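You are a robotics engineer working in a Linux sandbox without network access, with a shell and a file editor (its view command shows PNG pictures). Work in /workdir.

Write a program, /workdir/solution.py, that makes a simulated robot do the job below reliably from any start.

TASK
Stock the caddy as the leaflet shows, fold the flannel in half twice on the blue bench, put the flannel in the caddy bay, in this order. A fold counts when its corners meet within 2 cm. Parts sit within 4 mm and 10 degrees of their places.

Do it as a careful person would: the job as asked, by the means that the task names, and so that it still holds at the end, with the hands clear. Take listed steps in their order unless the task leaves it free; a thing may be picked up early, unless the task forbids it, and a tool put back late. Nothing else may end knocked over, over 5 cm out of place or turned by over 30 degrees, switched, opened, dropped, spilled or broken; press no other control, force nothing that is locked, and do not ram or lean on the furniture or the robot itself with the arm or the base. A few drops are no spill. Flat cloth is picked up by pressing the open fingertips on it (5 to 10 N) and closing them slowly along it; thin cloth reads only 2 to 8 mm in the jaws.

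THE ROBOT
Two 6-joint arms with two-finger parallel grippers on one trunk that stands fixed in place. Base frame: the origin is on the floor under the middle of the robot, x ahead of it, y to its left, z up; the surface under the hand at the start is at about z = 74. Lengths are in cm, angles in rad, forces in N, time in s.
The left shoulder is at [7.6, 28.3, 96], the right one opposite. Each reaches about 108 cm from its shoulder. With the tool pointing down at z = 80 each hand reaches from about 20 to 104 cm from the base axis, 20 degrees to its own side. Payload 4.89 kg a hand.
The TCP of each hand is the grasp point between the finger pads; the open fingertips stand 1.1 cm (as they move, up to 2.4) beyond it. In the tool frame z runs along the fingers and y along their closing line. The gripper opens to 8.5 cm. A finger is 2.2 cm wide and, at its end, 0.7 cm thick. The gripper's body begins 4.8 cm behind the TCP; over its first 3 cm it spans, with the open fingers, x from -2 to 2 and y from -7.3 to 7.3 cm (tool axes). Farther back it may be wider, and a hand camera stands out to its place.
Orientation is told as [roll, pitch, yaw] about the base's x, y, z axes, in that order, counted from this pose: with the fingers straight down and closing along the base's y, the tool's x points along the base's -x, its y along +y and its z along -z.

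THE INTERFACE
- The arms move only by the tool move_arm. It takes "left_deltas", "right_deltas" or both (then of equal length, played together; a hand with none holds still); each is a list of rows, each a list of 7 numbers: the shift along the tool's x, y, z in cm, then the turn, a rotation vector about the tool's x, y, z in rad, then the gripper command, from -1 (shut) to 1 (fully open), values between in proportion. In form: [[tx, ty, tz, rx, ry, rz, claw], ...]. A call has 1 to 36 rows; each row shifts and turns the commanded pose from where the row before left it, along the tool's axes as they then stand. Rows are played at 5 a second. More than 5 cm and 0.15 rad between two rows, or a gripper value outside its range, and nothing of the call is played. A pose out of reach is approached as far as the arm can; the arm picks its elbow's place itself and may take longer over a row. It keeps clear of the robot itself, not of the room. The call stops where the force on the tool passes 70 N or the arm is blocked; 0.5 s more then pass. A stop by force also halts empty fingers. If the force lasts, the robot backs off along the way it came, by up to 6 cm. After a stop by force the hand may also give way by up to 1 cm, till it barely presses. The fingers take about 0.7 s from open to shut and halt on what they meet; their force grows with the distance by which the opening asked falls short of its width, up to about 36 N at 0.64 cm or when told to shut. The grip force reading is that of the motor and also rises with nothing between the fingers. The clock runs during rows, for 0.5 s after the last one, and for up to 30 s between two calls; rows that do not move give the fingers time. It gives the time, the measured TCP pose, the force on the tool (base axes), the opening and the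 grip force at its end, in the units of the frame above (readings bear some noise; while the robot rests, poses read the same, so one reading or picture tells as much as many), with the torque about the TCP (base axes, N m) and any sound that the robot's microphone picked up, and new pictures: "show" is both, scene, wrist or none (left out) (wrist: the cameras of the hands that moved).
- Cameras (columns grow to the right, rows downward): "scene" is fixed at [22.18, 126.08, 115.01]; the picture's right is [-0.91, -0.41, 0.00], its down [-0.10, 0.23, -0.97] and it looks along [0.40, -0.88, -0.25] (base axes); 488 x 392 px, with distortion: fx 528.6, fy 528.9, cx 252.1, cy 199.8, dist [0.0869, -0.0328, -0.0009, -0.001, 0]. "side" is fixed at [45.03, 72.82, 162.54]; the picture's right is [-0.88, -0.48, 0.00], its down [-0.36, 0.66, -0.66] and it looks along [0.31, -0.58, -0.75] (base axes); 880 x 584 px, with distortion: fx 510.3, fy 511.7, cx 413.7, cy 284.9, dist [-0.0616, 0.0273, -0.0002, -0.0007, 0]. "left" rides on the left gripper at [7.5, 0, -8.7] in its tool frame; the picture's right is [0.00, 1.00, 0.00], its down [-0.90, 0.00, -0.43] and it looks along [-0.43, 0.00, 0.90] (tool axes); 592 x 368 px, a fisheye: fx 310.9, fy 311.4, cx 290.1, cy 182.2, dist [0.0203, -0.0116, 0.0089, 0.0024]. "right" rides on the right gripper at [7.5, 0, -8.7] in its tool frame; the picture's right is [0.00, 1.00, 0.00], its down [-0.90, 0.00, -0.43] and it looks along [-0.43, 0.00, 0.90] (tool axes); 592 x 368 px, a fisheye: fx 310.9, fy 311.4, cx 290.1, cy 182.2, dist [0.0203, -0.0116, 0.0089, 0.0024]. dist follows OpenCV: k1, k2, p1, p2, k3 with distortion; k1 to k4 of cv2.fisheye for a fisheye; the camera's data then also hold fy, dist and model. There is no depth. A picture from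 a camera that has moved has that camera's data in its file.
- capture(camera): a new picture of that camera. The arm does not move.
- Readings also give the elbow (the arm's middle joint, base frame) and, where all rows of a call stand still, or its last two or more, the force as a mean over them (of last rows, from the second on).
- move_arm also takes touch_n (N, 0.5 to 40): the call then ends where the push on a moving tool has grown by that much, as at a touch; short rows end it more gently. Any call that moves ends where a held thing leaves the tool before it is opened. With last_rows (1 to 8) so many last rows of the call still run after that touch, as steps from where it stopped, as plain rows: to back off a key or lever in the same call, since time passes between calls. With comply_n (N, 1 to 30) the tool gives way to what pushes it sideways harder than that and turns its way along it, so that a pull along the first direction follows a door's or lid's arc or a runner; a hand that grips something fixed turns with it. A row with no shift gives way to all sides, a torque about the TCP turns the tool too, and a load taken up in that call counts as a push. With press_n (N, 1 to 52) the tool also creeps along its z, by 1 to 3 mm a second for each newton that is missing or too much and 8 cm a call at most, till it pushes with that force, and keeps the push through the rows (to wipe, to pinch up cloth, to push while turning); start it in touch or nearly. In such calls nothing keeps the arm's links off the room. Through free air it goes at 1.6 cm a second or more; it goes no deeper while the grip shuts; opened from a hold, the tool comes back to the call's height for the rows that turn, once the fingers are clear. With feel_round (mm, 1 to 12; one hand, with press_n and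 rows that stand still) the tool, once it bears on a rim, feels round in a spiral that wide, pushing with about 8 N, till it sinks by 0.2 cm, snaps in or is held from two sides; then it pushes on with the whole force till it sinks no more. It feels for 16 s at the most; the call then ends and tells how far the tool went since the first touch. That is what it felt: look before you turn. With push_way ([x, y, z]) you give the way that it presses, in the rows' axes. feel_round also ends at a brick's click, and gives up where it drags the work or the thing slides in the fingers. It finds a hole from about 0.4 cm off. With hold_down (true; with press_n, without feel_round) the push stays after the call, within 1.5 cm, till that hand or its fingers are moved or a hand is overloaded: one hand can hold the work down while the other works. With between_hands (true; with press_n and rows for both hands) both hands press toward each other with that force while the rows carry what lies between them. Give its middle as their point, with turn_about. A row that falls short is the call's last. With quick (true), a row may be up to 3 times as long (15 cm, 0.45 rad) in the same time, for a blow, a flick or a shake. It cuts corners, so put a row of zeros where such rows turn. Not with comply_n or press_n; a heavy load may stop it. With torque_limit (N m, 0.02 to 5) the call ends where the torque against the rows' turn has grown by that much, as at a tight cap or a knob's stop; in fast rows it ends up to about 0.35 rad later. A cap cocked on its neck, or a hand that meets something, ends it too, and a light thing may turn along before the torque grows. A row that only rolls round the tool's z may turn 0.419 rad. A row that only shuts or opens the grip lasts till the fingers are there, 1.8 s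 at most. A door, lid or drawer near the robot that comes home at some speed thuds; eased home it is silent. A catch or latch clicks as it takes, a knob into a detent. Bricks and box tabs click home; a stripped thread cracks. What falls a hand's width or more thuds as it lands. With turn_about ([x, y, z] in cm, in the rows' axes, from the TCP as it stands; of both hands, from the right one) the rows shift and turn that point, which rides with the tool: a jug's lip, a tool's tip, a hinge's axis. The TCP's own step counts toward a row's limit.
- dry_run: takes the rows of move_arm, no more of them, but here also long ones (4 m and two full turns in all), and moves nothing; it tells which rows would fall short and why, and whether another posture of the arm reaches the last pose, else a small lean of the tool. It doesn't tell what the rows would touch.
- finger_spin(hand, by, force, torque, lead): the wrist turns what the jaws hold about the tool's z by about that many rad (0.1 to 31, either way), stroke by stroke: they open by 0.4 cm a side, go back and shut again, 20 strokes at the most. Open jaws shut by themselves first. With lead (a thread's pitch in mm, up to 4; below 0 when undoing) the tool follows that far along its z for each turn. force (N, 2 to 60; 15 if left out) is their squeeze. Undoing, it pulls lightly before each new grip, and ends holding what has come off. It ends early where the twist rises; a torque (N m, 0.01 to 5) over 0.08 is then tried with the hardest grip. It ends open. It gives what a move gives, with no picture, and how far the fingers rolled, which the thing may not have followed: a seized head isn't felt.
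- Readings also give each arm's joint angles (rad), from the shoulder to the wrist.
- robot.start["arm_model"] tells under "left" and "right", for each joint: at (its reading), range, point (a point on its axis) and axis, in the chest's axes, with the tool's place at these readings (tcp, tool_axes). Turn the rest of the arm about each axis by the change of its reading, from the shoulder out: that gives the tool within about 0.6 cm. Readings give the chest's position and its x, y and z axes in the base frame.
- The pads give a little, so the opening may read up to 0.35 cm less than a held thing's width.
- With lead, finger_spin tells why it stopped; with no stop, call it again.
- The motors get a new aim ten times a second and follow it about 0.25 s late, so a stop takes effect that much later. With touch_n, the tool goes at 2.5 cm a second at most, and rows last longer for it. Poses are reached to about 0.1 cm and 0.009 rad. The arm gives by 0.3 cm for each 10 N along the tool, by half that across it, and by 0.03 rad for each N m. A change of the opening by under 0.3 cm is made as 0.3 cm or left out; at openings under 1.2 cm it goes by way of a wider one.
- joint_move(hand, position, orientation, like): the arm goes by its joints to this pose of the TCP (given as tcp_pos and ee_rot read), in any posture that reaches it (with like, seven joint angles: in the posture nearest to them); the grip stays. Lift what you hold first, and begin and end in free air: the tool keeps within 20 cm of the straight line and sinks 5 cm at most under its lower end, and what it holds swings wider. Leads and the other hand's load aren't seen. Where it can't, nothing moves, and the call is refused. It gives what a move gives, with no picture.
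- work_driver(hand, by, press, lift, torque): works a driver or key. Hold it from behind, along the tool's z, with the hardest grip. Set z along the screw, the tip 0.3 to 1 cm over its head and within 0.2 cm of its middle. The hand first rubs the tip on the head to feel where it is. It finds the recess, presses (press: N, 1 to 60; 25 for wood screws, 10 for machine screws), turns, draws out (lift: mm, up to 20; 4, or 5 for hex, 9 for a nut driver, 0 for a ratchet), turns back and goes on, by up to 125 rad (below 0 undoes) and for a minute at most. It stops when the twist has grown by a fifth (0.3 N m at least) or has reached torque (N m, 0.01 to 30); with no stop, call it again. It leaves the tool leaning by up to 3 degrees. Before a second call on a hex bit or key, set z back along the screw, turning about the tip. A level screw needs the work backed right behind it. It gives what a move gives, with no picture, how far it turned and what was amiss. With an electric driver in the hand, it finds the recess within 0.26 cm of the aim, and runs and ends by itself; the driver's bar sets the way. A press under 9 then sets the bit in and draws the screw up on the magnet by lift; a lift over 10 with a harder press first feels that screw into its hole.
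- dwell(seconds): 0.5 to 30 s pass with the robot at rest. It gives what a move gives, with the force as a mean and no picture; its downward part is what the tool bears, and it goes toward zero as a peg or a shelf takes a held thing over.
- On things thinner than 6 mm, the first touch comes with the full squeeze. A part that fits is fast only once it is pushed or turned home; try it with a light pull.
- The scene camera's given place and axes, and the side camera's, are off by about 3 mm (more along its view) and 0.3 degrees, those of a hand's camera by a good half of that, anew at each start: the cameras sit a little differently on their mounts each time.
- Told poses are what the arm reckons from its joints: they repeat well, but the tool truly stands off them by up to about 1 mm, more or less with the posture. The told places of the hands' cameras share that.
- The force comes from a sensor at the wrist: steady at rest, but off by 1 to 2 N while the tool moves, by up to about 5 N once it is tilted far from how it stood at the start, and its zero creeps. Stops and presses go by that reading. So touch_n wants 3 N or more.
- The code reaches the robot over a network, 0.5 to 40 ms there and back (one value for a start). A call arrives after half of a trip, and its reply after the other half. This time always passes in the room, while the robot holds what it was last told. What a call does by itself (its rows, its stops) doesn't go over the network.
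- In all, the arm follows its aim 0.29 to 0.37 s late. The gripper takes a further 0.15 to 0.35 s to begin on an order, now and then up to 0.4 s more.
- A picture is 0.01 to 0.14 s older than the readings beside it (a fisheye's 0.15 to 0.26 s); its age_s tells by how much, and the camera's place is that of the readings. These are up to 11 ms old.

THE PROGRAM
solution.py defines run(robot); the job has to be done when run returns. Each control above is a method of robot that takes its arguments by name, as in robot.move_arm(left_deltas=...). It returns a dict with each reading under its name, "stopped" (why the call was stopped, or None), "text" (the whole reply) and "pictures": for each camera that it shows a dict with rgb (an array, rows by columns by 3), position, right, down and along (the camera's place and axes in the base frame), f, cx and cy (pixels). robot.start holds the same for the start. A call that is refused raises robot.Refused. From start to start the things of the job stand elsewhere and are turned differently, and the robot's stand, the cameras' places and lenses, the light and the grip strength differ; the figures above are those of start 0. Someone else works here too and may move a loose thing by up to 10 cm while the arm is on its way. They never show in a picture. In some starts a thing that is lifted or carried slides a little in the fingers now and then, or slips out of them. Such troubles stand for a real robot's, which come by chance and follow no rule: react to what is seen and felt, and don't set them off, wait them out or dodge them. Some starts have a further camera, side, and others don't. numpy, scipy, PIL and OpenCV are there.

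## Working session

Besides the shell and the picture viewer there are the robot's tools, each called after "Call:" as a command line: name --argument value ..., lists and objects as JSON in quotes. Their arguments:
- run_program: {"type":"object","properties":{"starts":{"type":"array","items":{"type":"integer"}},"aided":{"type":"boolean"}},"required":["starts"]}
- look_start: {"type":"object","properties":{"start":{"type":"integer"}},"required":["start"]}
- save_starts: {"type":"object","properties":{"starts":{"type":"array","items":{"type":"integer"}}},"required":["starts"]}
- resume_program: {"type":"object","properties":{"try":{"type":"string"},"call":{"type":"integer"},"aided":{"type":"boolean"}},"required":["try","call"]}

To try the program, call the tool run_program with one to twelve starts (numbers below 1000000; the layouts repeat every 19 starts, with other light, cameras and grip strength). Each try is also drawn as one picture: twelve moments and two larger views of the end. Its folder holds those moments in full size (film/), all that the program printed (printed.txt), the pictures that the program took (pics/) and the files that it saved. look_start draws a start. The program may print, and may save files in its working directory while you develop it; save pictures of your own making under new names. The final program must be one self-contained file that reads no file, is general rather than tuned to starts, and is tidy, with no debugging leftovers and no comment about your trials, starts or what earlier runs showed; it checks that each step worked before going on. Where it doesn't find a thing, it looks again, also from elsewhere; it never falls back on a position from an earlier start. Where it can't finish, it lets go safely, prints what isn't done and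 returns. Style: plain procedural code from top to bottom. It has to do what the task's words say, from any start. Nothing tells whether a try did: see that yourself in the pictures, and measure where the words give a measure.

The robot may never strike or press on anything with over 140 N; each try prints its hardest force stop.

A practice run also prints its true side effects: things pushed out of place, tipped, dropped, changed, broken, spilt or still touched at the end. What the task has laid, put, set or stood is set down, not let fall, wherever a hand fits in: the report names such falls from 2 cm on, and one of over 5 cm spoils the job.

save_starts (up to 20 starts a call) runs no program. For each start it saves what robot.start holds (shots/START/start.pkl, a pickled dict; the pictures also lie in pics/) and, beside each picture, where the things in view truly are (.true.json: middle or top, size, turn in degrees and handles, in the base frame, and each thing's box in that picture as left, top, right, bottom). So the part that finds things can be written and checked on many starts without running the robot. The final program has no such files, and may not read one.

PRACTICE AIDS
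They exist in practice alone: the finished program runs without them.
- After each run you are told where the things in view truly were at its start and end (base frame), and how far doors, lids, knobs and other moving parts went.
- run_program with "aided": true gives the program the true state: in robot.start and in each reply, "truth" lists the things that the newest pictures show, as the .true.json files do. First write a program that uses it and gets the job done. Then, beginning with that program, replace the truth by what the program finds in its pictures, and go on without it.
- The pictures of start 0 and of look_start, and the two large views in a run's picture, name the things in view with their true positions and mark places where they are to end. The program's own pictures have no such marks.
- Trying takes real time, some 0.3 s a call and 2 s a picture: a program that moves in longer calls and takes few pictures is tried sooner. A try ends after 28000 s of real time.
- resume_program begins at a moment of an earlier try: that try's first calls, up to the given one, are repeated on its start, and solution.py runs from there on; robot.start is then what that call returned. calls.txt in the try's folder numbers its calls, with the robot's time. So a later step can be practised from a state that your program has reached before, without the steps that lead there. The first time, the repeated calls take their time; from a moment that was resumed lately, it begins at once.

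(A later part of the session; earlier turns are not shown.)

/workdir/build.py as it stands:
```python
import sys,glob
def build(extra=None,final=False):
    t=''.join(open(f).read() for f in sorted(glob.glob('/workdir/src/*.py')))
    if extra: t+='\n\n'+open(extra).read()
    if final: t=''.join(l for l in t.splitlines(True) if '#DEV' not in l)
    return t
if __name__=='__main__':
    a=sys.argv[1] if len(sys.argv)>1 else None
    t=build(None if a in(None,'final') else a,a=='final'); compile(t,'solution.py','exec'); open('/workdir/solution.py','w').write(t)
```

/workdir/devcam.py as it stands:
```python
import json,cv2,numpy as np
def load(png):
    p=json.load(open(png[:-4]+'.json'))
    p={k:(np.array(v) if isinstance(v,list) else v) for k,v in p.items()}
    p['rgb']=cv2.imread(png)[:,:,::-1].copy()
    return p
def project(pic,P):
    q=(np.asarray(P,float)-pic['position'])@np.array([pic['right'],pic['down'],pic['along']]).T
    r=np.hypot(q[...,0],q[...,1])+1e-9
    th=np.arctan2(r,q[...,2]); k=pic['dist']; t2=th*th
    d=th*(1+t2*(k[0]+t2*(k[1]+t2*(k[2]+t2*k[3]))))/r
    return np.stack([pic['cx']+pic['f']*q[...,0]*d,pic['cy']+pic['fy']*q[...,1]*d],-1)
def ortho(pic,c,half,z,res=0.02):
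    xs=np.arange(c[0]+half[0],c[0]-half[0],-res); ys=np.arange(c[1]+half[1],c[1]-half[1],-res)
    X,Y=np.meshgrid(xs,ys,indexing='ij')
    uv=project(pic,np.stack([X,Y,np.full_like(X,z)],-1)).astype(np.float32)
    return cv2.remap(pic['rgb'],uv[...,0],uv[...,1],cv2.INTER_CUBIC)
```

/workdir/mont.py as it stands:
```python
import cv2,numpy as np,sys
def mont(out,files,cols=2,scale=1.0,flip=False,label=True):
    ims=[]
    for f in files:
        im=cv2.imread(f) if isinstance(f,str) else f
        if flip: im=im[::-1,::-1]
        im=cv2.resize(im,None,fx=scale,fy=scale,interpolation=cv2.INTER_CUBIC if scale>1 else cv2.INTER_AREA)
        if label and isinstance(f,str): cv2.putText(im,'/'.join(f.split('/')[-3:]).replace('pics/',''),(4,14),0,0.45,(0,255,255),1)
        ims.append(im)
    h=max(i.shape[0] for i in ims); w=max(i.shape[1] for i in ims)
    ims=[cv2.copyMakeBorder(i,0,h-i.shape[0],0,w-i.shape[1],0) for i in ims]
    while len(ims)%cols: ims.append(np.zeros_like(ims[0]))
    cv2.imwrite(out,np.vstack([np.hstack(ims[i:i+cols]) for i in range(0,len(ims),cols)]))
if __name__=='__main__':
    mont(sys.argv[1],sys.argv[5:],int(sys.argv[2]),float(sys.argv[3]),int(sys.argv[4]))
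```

View /workdir/v/a.png

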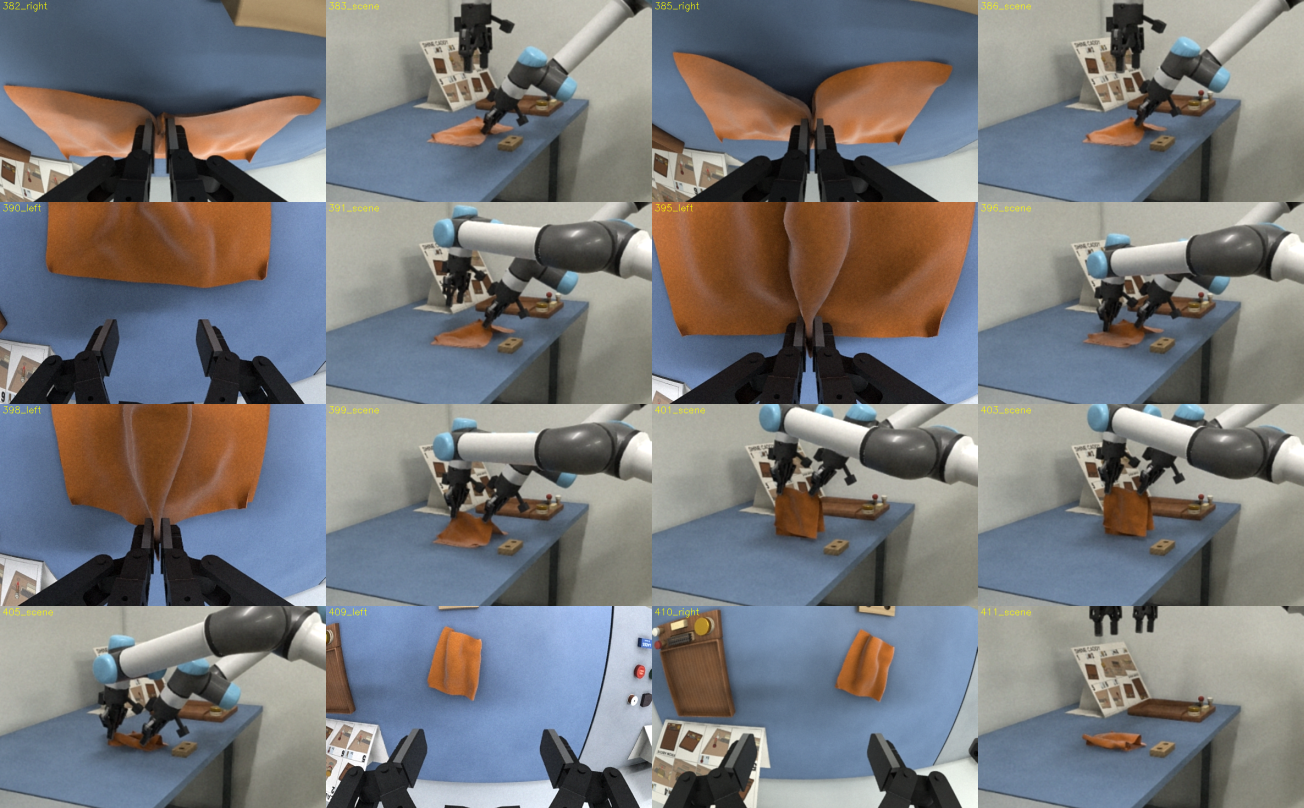

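```bash
cd /workdir
python3 - <<'E'
import pickle
s=pickle.load(open('shots/0/start.pkl','rb'))
for j in s['arm_model']['left']['joints'] if 'joints' in s['arm_model']['left'] else s['arm_model']['left']: print(j)
E
cat src/b_caddy.py | sed -n 1,200p; cat src/d_stock.py
```

```text
at
range
point
axis
slides
tcp
tool_axes
# ---------------------------------------------------------------- finding the caddy

# The caddy's own frame: x from the pockets toward the bay, origin in its middle.
CADDY_SIZE = np.array([30.5, 22.5])
DECK = 2.3
BAY_MIDDLE = np.array([3.8, 0.0])
POCKETS = {"jar": ((-11.52, 7.77), (4.6,)), "brush": ((-9.71, -1.1), (2.84, 9.3)),
           "eraser": ((-13.51, -1.1), (2.25, 5.03)),
           "white dauber": ((-13.41, -8.57), (1.72,)), "red dauber": ((-9.61, -8.57), (1.72,))}


def from_caddy(caddy, points):
    """Base-frame places of points on the deck; caddy is (x, y, yaw, deck height)."""
    points = np.asarray(points, float)
    xy = caddy[:2] + points[..., :1] * heading(caddy[2]) + points[..., 1:2] * across(heading(caddy[2]))
    return np.concatenate([xy, np.full(xy.shape[:-1] + (1,), caddy[3])], -1)


def caddy_clouds():
    """Convex point sets that cover the caddy and what stands in its pockets."""
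    boxes = (box_points((-15.3, 15.3), (-11.3, 11.3), (-DECK, 0.7)), box_points((-14.7, -8.3), (-9.8, 10.0), (0.0, 3.9)))
    return [from_caddy(state["caddy"], box[:, :2]) + box[:, 2:] * UP for box in boxes]


def rim_points(names):
    """Points on the pockets' rims, with the direction from the pocket onto the deck."""
    points, normals = [], []
    for name in names:
        middle, size = POCKETS[name]
        if len(size) == 1:
            for angle in np.linspace(0, 2 * math.pi, int(12 + 8 * size[0]), endpoint=False):
                normals.append(heading(angle))
                points.append(middle + heading(angle) * size[0] / 2)
            continue
        for normal in np.array([[1, 0], [-1, 0], [0, 1], [0, -1]]):
            half = abs(across(normal) @ size) / 2 - 0.3
            for offset in np.linspace(-half, half, int(4 + 4 * half)):
                normals.append(normal)
                points.append(middle + normal * size / 2 + across(normal) * offset)
    return np.array(points), np.array(normals, float)


def rim_sightings(view, caddy, names, span):
    """Where the picture steps from dark pocket to light deck, within `span` of each rim point."""
    points, normals = rim_points(names)
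    offsets = np.arange(-span - 0.1, span + 0.11, 0.02)
    pixels = project(view, from_caddy(caddy, points[:, None] + normals[:, None] * offsets[:, None]))
    profile = sample(view["colour"][..., 0], pixels)
    slope = ndimage.gaussian_filter1d(profile, 2.5, axis=1, order=1, mode="nearest")[:, 5:-5] / 0.02
    best = slope.argmax(1)
    rows = np.arange(len(best))
    warmth = sample(view["red"] - view["blue"], pixels[rows, np.minimum(best + 17, len(offsets) - 1)])
    visible = sample(view["seen"], pixels).min(1) > 0.5
    good = visible & (slope[rows, best] > 0.8) & (best > 0) & (best < slope.shape[1] - 1) & (abs(warmth - 1.0) < 0.45)
    return points[good], normals[good], pixels[rows, best + 5][good]


def fit_caddy(views, caddy, names, calibrate=False, spans=(0.7, 0.35, 0.25)):
    """Fits the caddy to its pockets' rims, and with `calibrate` the right camera's mount and the deck height too.

    Gives the caddy, the mount and how many rim points a picture agrees on.
    """
    mount = state["mount"]["right"]

    def unpack(values):
        return (values[:4], values[4:]) if calibrate else (np.r_[values, caddy[3]], mount)

    def misfit(values):
        pose, trial = unpack(values)
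        turn = np.array([heading(pose[2]), across(heading(pose[2]))]).T
        errors = [(((on_level(mounted(view, trial), pixels, pose[3])[:, :2] - pose[:2]) @ turn - points) * normals).sum(1)
                  for view, (points, normals, pixels) in zip(views, sightings)]
        prior = np.r_[trial[:3] / 0.2, trial[3:] / 0.003, (pose[3] - BENCH_Z - DECK) / 0.05] * 0.12
        return np.concatenate(errors + [prior])

    agreeing = 0
    for span in spans:
        sightings = [rim_sightings(mounted(view, mount), caddy, names, span) for view in views]
        start = np.r_[caddy, mount] if calibrate else caddy[:3]
        fit = least_squares(misfit, start, loss="cauchy", f_scale=span / 4, x_scale="jac")
        caddy, mount = unpack(fit.x)
        agreeing = (np.abs(fit.fun[:-7]) < 0.08).sum() / len(views)
    return caddy, mount, agreeing


def spot_caddy(views):
    """Rough pose of the caddy from its outline and its pockets, or None."""
    evidence = 0
    for view in views:
        wood = (abs(view["red"] - 0.53) < 0.13) & (abs(view["blue"] + 0.55) < 0.17)
        evidence = evidence + to_map(view, (2.0 * wood - 1) * view["seen"], BENCH_Z + DECK)
    evidence = np.pad(np.clip(evidence, -1, 1).astype(np.float32), 88)[::2, ::2]
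    grid = 2 * CELL * np.stack(np.mgrid[-44:45, -44:45], -1)
    best = (0.45, None)
    for yaw in np.radians(np.arange(-180, 180, 3)):
        local = grid @ np.array([heading(yaw), across(heading(yaw))]).T
        beyond = (np.abs(local) - CADDY_SIZE / 2).max(-1)
        template = np.where(beyond < 0, 1.0, np.where(beyond < 2, -1.0, 0.0))
        for middle, size in POCKETS.values():
            gap = np.abs(local - middle)
            template[np.hypot(*gap.T).T < size[0] / 2 if len(size) == 1 else (gap < np.array(size) / 2).all(-1)] = -3.0
        score = cv2.matchTemplate(evidence, template.astype(np.float32), cv2.TM_CCORR) / np.abs(template).sum()
        if score.max() > best[0]:
            cell = np.array(np.unravel_index(score.argmax(), score.shape))
            best = (score.max(), np.r_[MAP_ORIGIN + 2 * CELL * cell, yaw, BENCH_Z + DECK])
    return best[1]


# ---------------------------------------------------------------- looking round

def survey():
    """Pictures of the whole bench from both hands. Keeps the maps of its top and of its bare part."""
    views = []
    for x, y, z in ((56.0, 27.0, 126.0), (72.0, 21.0, 120.0)):
        travel({hand: route(hand, *camera_pose([x, y * SIDE[hand], z]), BENCH_Z + 16, OPEN) for hand in HANDS}, step=4.8, rest=1)
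        views += [look(hand) for hand in HANDS]
    state["bare"] = bare_bench(views)
    state["top"] = filled_hull(largest(state["bare"]))
    if state["top"].sum() * CELL ** 2 < 2000:
        raise Trouble("the blue bench is not in sight")
    return views


def view_from_above(hand, xy, distance, yaw=None):
    """A picture with the fingers pointing at this place on the bench from that far."""
    away = outward(hand, xy)
    for lean in (0.0, 0.15, 0.3, 0.45, 0.6, 0.75):
        axes = tool_axes(bearing(away) if yaw is None else yaw, lean * away)
        position = at_height(xy, BENCH_Z) - distance * axes[:, 2]
        if spare_reach(hand, position, axes) > 1:
            travel({hand: route(hand, position, axes, min(position[2], BENCH_Z + 16), OPEN)}, step=4.8, rest=1)
            return look(hand)
    raise Trouble("a place on the bench is out of reach")


def nearer_hand(xy):
    """The right hand where it reaches well, since it serves the caddy; else the hand that is nearer."""
    spare = {hand: spare_reach(hand, at_height(xy, BENCH_Z + 14), tool_axes()) for hand in HANDS}
    return "right" if spare["right"] > min(2.0, spare["left"]) else "left"


def measure_caddy(views):
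    """Finds the caddy, and calibrates the right camera on its pockets by turning the hand above them."""
    caddy = spot_caddy(views)
    if caddy is None:
        raise Trouble("the caddy is not in sight")
    park("left")
    close = []
    for turn, lean, height in ((-1.3, 0.0, 9.0), (0.0, 0.0, 19.0), (0.0, 0.0, 9.0), (1.55, 0.0, 9.0)):
        yaw = wrap(caddy[2] + turn, 2 * math.pi)
        position = from_caddy(caddy, (-11.5, 0.0)) + at_height(2.5 * heading(yaw), height)
        if spare_reach("right", position, tool_axes(yaw)) > 0:
            travel({"right": route("right", position, tool_axes(yaw), position[2], OPEN)}, step=4.8, rest=3)
            close.append(look("right"))
    caddy = fit_caddy(close, caddy, POCKETS, spans=(1.0, 0.6))[0]
    caddy, mount, agreeing = fit_caddy(close, caddy, POCKETS, calibrate=True)
    log("caddy", caddy, mount * [1, 1, 1, 57, 57, 57], agreeing, state["T"].get("caddy bay"))  #DEV
    if agreeing < 60:
        raise Trouble("the caddy's pockets are not clear in the pictures")
    state["caddy"], state["mount"]["right"] = caddy, mount


def caddy_map(margin):
    local = (MAP_XY - state["caddy"][:2]) @ np.array([heading(state["caddy"][2]), across(heading(state["caddy"][2]))]).T
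    return (np.abs(local) < CADDY_SIZE / 2 + margin).all(-1)


def spot_parts(views, names):
    """Notes where the pictures show these parts on the bench."""
    allowed = cv2.dilate(state["top"].astype(np.uint8), disc(8)) > 0
    for name in names:
        found = [part for part in (spot_part(view, name, allowed & ~caddy_map(0.0)) for view in views) if part]
        state["spotted"][name] = [part["middle"][:2] for part in sorted(found, key=lambda part: -part["match"])]
        log("spotted", name, [(p["middle"], round(p["match"], 2)) for p in found])  #DEV


def find_part(name):
    """Looks closely at the part where it was last seen, else seeks it anew. Gives the hand, the part and the picture."""
    allowed = (cv2.dilate(state["top"].astype(np.uint8), disc(8)) > 0) & ~caddy_map(0.0)
    for _ in range(3):
        while state["spotted"][name]:
            xy = state["spotted"][name].pop(0)
            hand = nearer_hand(xy)
            park(OTHER[hand])
            view = view_from_above(hand, xy, 16.0)
            part = spot_part(view, name, allowed)
            log("close", name, part and (part["middle"], round(part["match"], 2), part["rest"][2]))  #DEV
            if part and part["match"] > 0.4:
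                state["spotted"][name] = [part["middle"][:2]]
                if np.linalg.norm(part["middle"][:2] - xy) < 3:
                    return hand, part, view
        spot_parts(survey(), [name])
    raise Trouble(f"the {name} is not in sight")


# ---------------------------------------------------------------- handling the parts

# How far below the top the fingertips take an upright part, and the widths that the jaws meet along its x and y.
GRIPS = {"jar": (2.0, 4.4, 4.4), "brush": (1.1, None, 2.3), "eraser": (1.2, 4.8, 2.0),
         "white dauber": (2.0, 2.4, 2.4), "red dauber": (2.0, 2.4, 2.4)}
CARRY = 8.0


def clearance(view, part, points):
    """The least room round these points, from what the picture shows besides the part and the bench."""
    key = ("room", part["name"])
    if key not in view:
        pixels = np.stack(np.mgrid[:view["rgb"].shape[0], :view["rgb"].shape[1]][::-1], -1)
        beyond = map_value(depth_inside(state["top"]), on_level(view, pixels, BENCH_Z)) < 0.7
        free = view["bench"] | beyond | ~view["seen"] | hull_mask(view, clouds_of(part["name"], part["middle"], part["axes"]), 5)
        free = cv2.morphologyEx(free.astype(np.uint8), cv2.MORPH_CLOSE, disc(2)) > 0
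        view[key] = ndimage.distance_transform_edt(free) - ndimage.distance_transform_edt(~free)
    room = sample(view[key], project(view, points), 50.0)
    return (room * np.linalg.norm(points - view["position"], axis=1) / view["focal"][0]).min()


def upright_grips(part):
    """Ways to take an upright part from above, as (yaw of the tool, width, fit for the caddy)."""
    _, lengthwise, crosswise = GRIPS[part["name"]]
    if part["name"] in ROUND:
        return [(yaw, crosswise, True) for yaw in np.radians(np.arange(-120, 121, 15))]
    grips = [(wrap(part["yaw"] + turn), crosswise, lengthwise is None) for turn in (0, math.pi)]
    return grips + [(wrap(part["yaw"] + turn), lengthwise, True) for turn in (-math.pi / 2, math.pi / 2) if lengthwise]


def grip_pose(part, axes, width, depth):
    top = part["middle"] + UP * half_height(part["name"], part["axes"])
    return top - UP * depth - axes[:, 2] * tip_length(width)


def choose_grip(hand, part, view):
    """The grip with the most room for the fingers, as (yaw, lean, width, spare opening, fit for the caddy)."""
    best = (-math.inf, None)
    for yaw, width, final in upright_grips(part):
        along = heading(yaw) * np.sign(heading(yaw) @ outward(hand, part["middle"]))
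        for lean, spare in ((lean, spare) for lean in (0.0, 0.15, 0.3, 0.45) for spare in (2.0, 1.2)):
            axes = tool_axes(yaw, lean * along)
            position = grip_pose(part, axes, width, GRIPS[part["name"]][0])
            if min(spare_reach(hand, position + UP * rise, axes) for rise in (0, CARRY)) < 0.3:
                continue
            half = (width + spare) / 2
            fingers = box_points((-1.1, 0, 1.1), (-half - 0.9, -half, half, half + 0.9), (2.3, 1.0))
            room = min(clearance(view, part, position + fingers @ axes.T), 0.5)
            handy = final and hand == "right" and lean == 0
            score = 3 * room + 1.2 * handy + 0.2 * spare - 3 * lean - 0.15 * abs(yaw - 0.2) + 0.5 * (final and not handy) * (width < 3)
            if score > best[0]:
                best = (score, (yaw, lean * along, width, spare, handy))
    log("grip", best)  #DEV
    if best[1] is None:
        raise Trouble(f"the {part['name']} is out of reach")
    return best[1]


def pick_part(hand, part, grip):
    """Takes the part and lifts it. Gives how it sits in the hand."""
    name, (yaw, lean, width, spare, _) = part["name"], grip
    depth = GRIPS[name][0]
    axes = tool_axes(yaw, lean)
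    above = grip_pose(part, axes, width, depth) + UP * (depth + 3.5)
    travel({hand: route(hand, above, axes, BENCH_Z + 12, OPEN)}, rest=2)
    seen = fit_resting(look(hand), name, part["rest"], part["middle"][:2], part["yaw"], rounds=3)
    log("pregrasp", name, seen["middle"], round(seen["yaw"], 3), round(seen["match"], 2), "first", part["middle"], round(part["yaw"], 3))  #DEV
    if seen["match"] < 0.35 or np.linalg.norm(seen["middle"] - part["middle"]) > 1.0:
        raise Trouble(f"the {name} is not where it was")
    if name not in ROUND:
        axes = tool_axes(yaw + seen["yaw"] - part["yaw"], lean)
    position = grip_pose(seen, axes, width, depth)
    move(hand, position + UP * (depth + 1.0), axes, width + spare, rest=1)
    if not move(hand, position, axes, step=0.5, touch_n=6.0):
        move(hand, above)
        raise Trouble(f"the fingers met something beside the {name}")
    settle(hand, position, axes)
    position, axes = state["pose"][hand]
    play({hand: [(position, axes, opened) for opened in (width + spare / 2, width + 0.1, width - 0.4, 0.0, 0.0)]})
    offset = axes.T @ (seen["middle"] - position) * [1, 0, 1]
    tilt = math.atan2(-axes[2, 0], -axes[2, 2])
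    held = {"name": name, "width": opening(hand), "middle": offset, "lean": tilt,
            "turn": round(wrap(seen["yaw"] - yaw) / (math.pi / 2)) * math.pi / 2}
    if abs(opening(hand) - width + 0.1) > 0.5:
        move(hand, width=width + spare)
        move(hand, above)
        raise Trouble(f"the grip on the {name} failed")
    look(hand)  #DEV
    move(hand, position + UP * CARRY, step=2.5, rest=1)
    log("held", held)  #DEV
    look(hand)  #DEV
    return held


def carrying_pose(held, foot, yaw):
    """The tool's pose that stands the held part upright on the point `foot`."""
    axes = spin(yaw * UP) @ spin([0, held["lean"], 0]) @ DOWN
    return foot + UP * half_height(held["name"], UPRIGHT) - axes @ held["middle"], axes


def check_held(hand, held):
    if abs(opening(hand) - held["width"]) > 0.5:
        raise Trouble(f"the {held['name']} slipped out of the fingers")


def let_go(hand, held, spare):
    position, axes = state["pose"][hand]
    play({hand: [(position, axes, held["width"] + share * spare) for share in (0.5, 1.0, 1.0)]})
    move(hand, position + UP * 3.5, step=1.2)


def free_spot():
    """A bare place on the bench that both hands reach."""
    room = np.minimum(depth_inside(state["bare"] & state["top"] & ~caddy_map(1.0)), 10.0)
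    far = np.max([np.linalg.norm(MAP_XY - shoulder(hand)[:2], axis=-1) for hand in HANDS], 0)
    score = room - 0.05 * far - 5 * np.maximum(far - 87, 0)
    return MAP_XY[np.unravel_index(score.argmax(), score.shape)]


def set_down(hand, held, xy):
    """Stands the held part on the bench, turned as the caddy wants it."""
    yaw = wrap(state["caddy"][2] + math.pi / 2 - held["turn"] - yaw_and_lean(axes_of(hand))[0], math.pi) + yaw_and_lean(axes_of(hand))[0]
    yaw = 0.0 if held["name"] in ROUND else wrap(yaw, math.pi) if abs(yaw) > 2.0 else yaw
    position, axes = carrying_pose(held, at_height(xy, BENCH_Z), yaw)
    state["spotted"][held["name"]] = [xy]
    travel({hand: [(position + UP * CARRY, axes), (position + UP * 1.2,)]}, step=3.0, rest=1)
    check_held(hand, held)
    look(hand)  #DEV
    move(hand, position - UP * 0.5, axes, step=0.25, touch_n=3.0)
    log("set down at", place_of(hand) - position)  #DEV
    let_go(hand, held, 2.0)


def insert(held, empty):
    """Sets the held part into its pocket."""
    name, caddy = held["name"], state["caddy"]
    turn = 0.0 if name in ROUND else wrap(math.pi / 2 - held["turn"] - 0.1, math.pi) + 0.1
    if abs(turn) > 1 and yaw_and_lean(axes_of("right"))[0] < caddy[2]:
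        turn = -abs(turn)
    position, axes = carrying_pose(held, from_caddy(caddy, POCKETS[name][0]), caddy[2] + turn)
    watch = position + at_height(4.5 * heading(caddy[2] + turn), 5.5)
    travel({"right": [(at_height(watch, max(watch[2], place_of("right")[2])), axes), (watch,)]}, step=3.0, rest=3)
    check_held("right", held)
    view = look("right")
    view["seen"] &= ~hull_mask(view, clouds_of(name, place_of("right") + axes @ held["middle"], spin((caddy[2] + turn + held["turn"]) * UP)), 12)
    caddy, _, agreeing = fit_caddy([view], caddy, empty)
    log("caddy again", caddy - state["caddy"], agreeing)  #DEV
    if agreeing < 15:
        raise Trouble("the caddy is not where it was")
    position, axes = carrying_pose(held, from_caddy(caddy, POCKETS[name][0]), caddy[2] + turn)
    travel({"right": [(position + UP * 5.5, axes), (position + UP * 0.6,)]}, step=2.0, rest=1)
    look("right")  #DEV
    offsets = [np.zeros(2)] + [radius * heading(angle) for radius, count in ((0.16, 6), (0.32, 12))
                               for angle in np.linspace(0, 2 * math.pi, count, endpoint=False)]
    for offset in offsets:
        aim = position + at_height(offset, 0.0)
        move("right", aim + UP * 0.4, axes, step=0.5)
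        settle("right", aim + UP * 0.4, axes)
        move("right", aim - UP * 2.4, axes, step=0.2, touch_n=4.0)
        sunk = position[2] - place_of("right")[2]
        log("insert", name, offset, "sunk", round(sunk, 2))  #DEV
        check_held("right", held)
        if sunk > 1.0:
            let_go("right", held, 0.9)
            look("right")  #DEV
            return
    raise Trouble(f"the {name} does not go into its pocket")


def stock(name, empty):
    for _ in range(6):
        try:
            hand, part, view = find_part(name)
            grip = choose_grip(hand, part, view)
            held = pick_part(hand, part, grip)
            if not grip[-1]:
                set_down(hand, held, free_spot())
                continue
            insert(held, empty)
            return
        except Trouble as trouble:
            log("TROUBLE", trouble)  #DEV
            print(trouble)
            look(hand); state["robot"].capture(camera="scene")  #DEV
            move(hand, at_height(place_of(hand), BENCH_Z + 16))
    raise Trouble(f"the {name} is not in the caddy")


def stock_caddy():
    views = survey()
    measure_caddy(views)
    state["spotted"] = {}
    spot_parts(views, PARTS)
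    names = list(PARTS)
    for index, name in enumerate(names):
        stock(name, names[index:])
```

```bash
cd /workdir && python3 - <<'E'
import pickle,numpy as np
s=pickle.load(open('shots/0/start.pkl','rb'))
for h in ('left','right'):
    m=s['arm_model'][h]; print(np.round(m['at'],2).tolist(), np.round(m['range'],2).tolist())
E
cat off.py t6.py
```

```text
[-0.11, -0.12, 0.0, 2.01, 1.89, 1.57, -0.11] [[-2.97, 2.97], [-1.66, 1.95], [0.0, 0.0], [0.03, 2.86], [-1.15, 4.76], [-2.97, 2.97], [-3.05, 3.05]]
[0.23, 0.31, 0.0, 1.54, 1.85, 1.57, 0.22] [[-2.97, 2.97], [-1.66, 1.95], [0.0, 0.0], [0.03, 2.86], [-1.15, 4.76], [-2.97, 2.97], [-3.05, 3.05]]
import sys,glob,json,pickle; sys.path.insert(0,'/workdir')
import build as _b
exec(compile(_b.build(),'/workdir/all.py','exec')); open('/workdir/all.py','w').write(_b.build())
from devcam import load
from truth import truth
from mont import mont
state.update(mount={h:np.zeros(6) for h in HANDS},pose={})
CAMAX=np.array([[0,1,0],[-0.9024,0,-0.4309],[-0.4309,0,0.9024]]).T
def vpng(f,width=8.5):
    p=load(f); h='left' if 'left' in f.split('/')[-1] else 'right'
    A=np.array([p['right'],p['down'],p['along']]).T@CAMAX.T
    return make_view(p,h,(p['position']-A@CAMERA_AT,A),width)
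def vpkl(f):
    p,h,pose,w,m,T=pickle.load(open(f,'rb')); state['mount'][h]=m
    v=make_view(p,h,pose,w); v['hand']=h; v['T']={t['name']:t for t in T or []}; v['width']=w
    import re
    st=int(re.search(r'start(\d+)',f).group(1))%19; t=truth(st); b=(t if isinstance(t,dict) else {x['name']:x for x in t})['caddy bay']['top']; state['caddy']=np.array([b[0]-3.8,b[1],0,76.3])
    return v
def bgr(v,g=1.3): return cv2.convertScaleAbs(np.ascontiguousarray(v['rgb'][:,:,::-1]),alpha=g)
def outline(im,m,c):
    cv2.drawContours(im,cv2.findContours(m.astype(np.uint8),cv2.RETR_LIST,cv2.CHAIN_APPROX_NONE)[0],-1,c,1)
from off import *
import time
def draw(vs,size=380,R=None):
    pts,real=flannel_outline(vs); cs=find_corners(pts,real); v=vs[0]
    c=(pts.min(0)+pts.max(0))/2; R=R or max((pts.max(0)-pts.min(0)).max()/2+4,12); k=size/(2*R)
    g=np.stack(np.mgrid[:size,:size],-1); xy=c+R-g/k
    px=project(v,np.concatenate([xy,np.full((size,size,1),74.1)],-1)).astype(np.float32)
    im=cv2.remap(bgr(v),px[...,0],px[...,1],cv2.INTER_LINEAR)
    P=lambda p: tuple(int(x) for x in ((c+R-np.asarray(p)[:2])*k)[::-1])
    for p,r in zip(pts[::4],real[::4]): cv2.circle(im,P(p),1,(0,255,0) if r else (0,0,255),-1)
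    T=vs[-1]['T'].get('flannel') or v['T'].get('flannel')
    if T:
        for i,q in enumerate(T['own_corners']): cv2.circle(im,P(q),5,(255,255,255),1)
    for q in cs:
        for a,l in zip(q['arms'],q['lengths']): cv2.line(im,P(q['apex']),P(q['apex']+a*min(l,3)),(0,255,255),1)
        cv2.putText(im,f"{q['score']:.1f}",P(q['apex']+q['inward']*3),0,0.45,(255,255,255),1)
    return im,P,pts,real
if __name__=='__main__':
    fs=[['005_start0/v0002','005_start0/v0003','005_start0/v0005','005_start0/v0006'],['008_start0/v0017','008_start0/v0018'],['009_start0/v0019','009_start0/v0020'],['009_start0/v0035','009_start0/v0036'],['010_start0/v0013'],['010_start0/v0039'],['007_start0/v0010'],['005_start7/v0146']]
    ims=[]
    for f in fs:
        t=time.time(); ims.append(draw([vpkl('runs/'+x+'.pkl') for x in f])[0]); print(time.time()-t)
    mont('v/a.png',ims,4,0.9)
```

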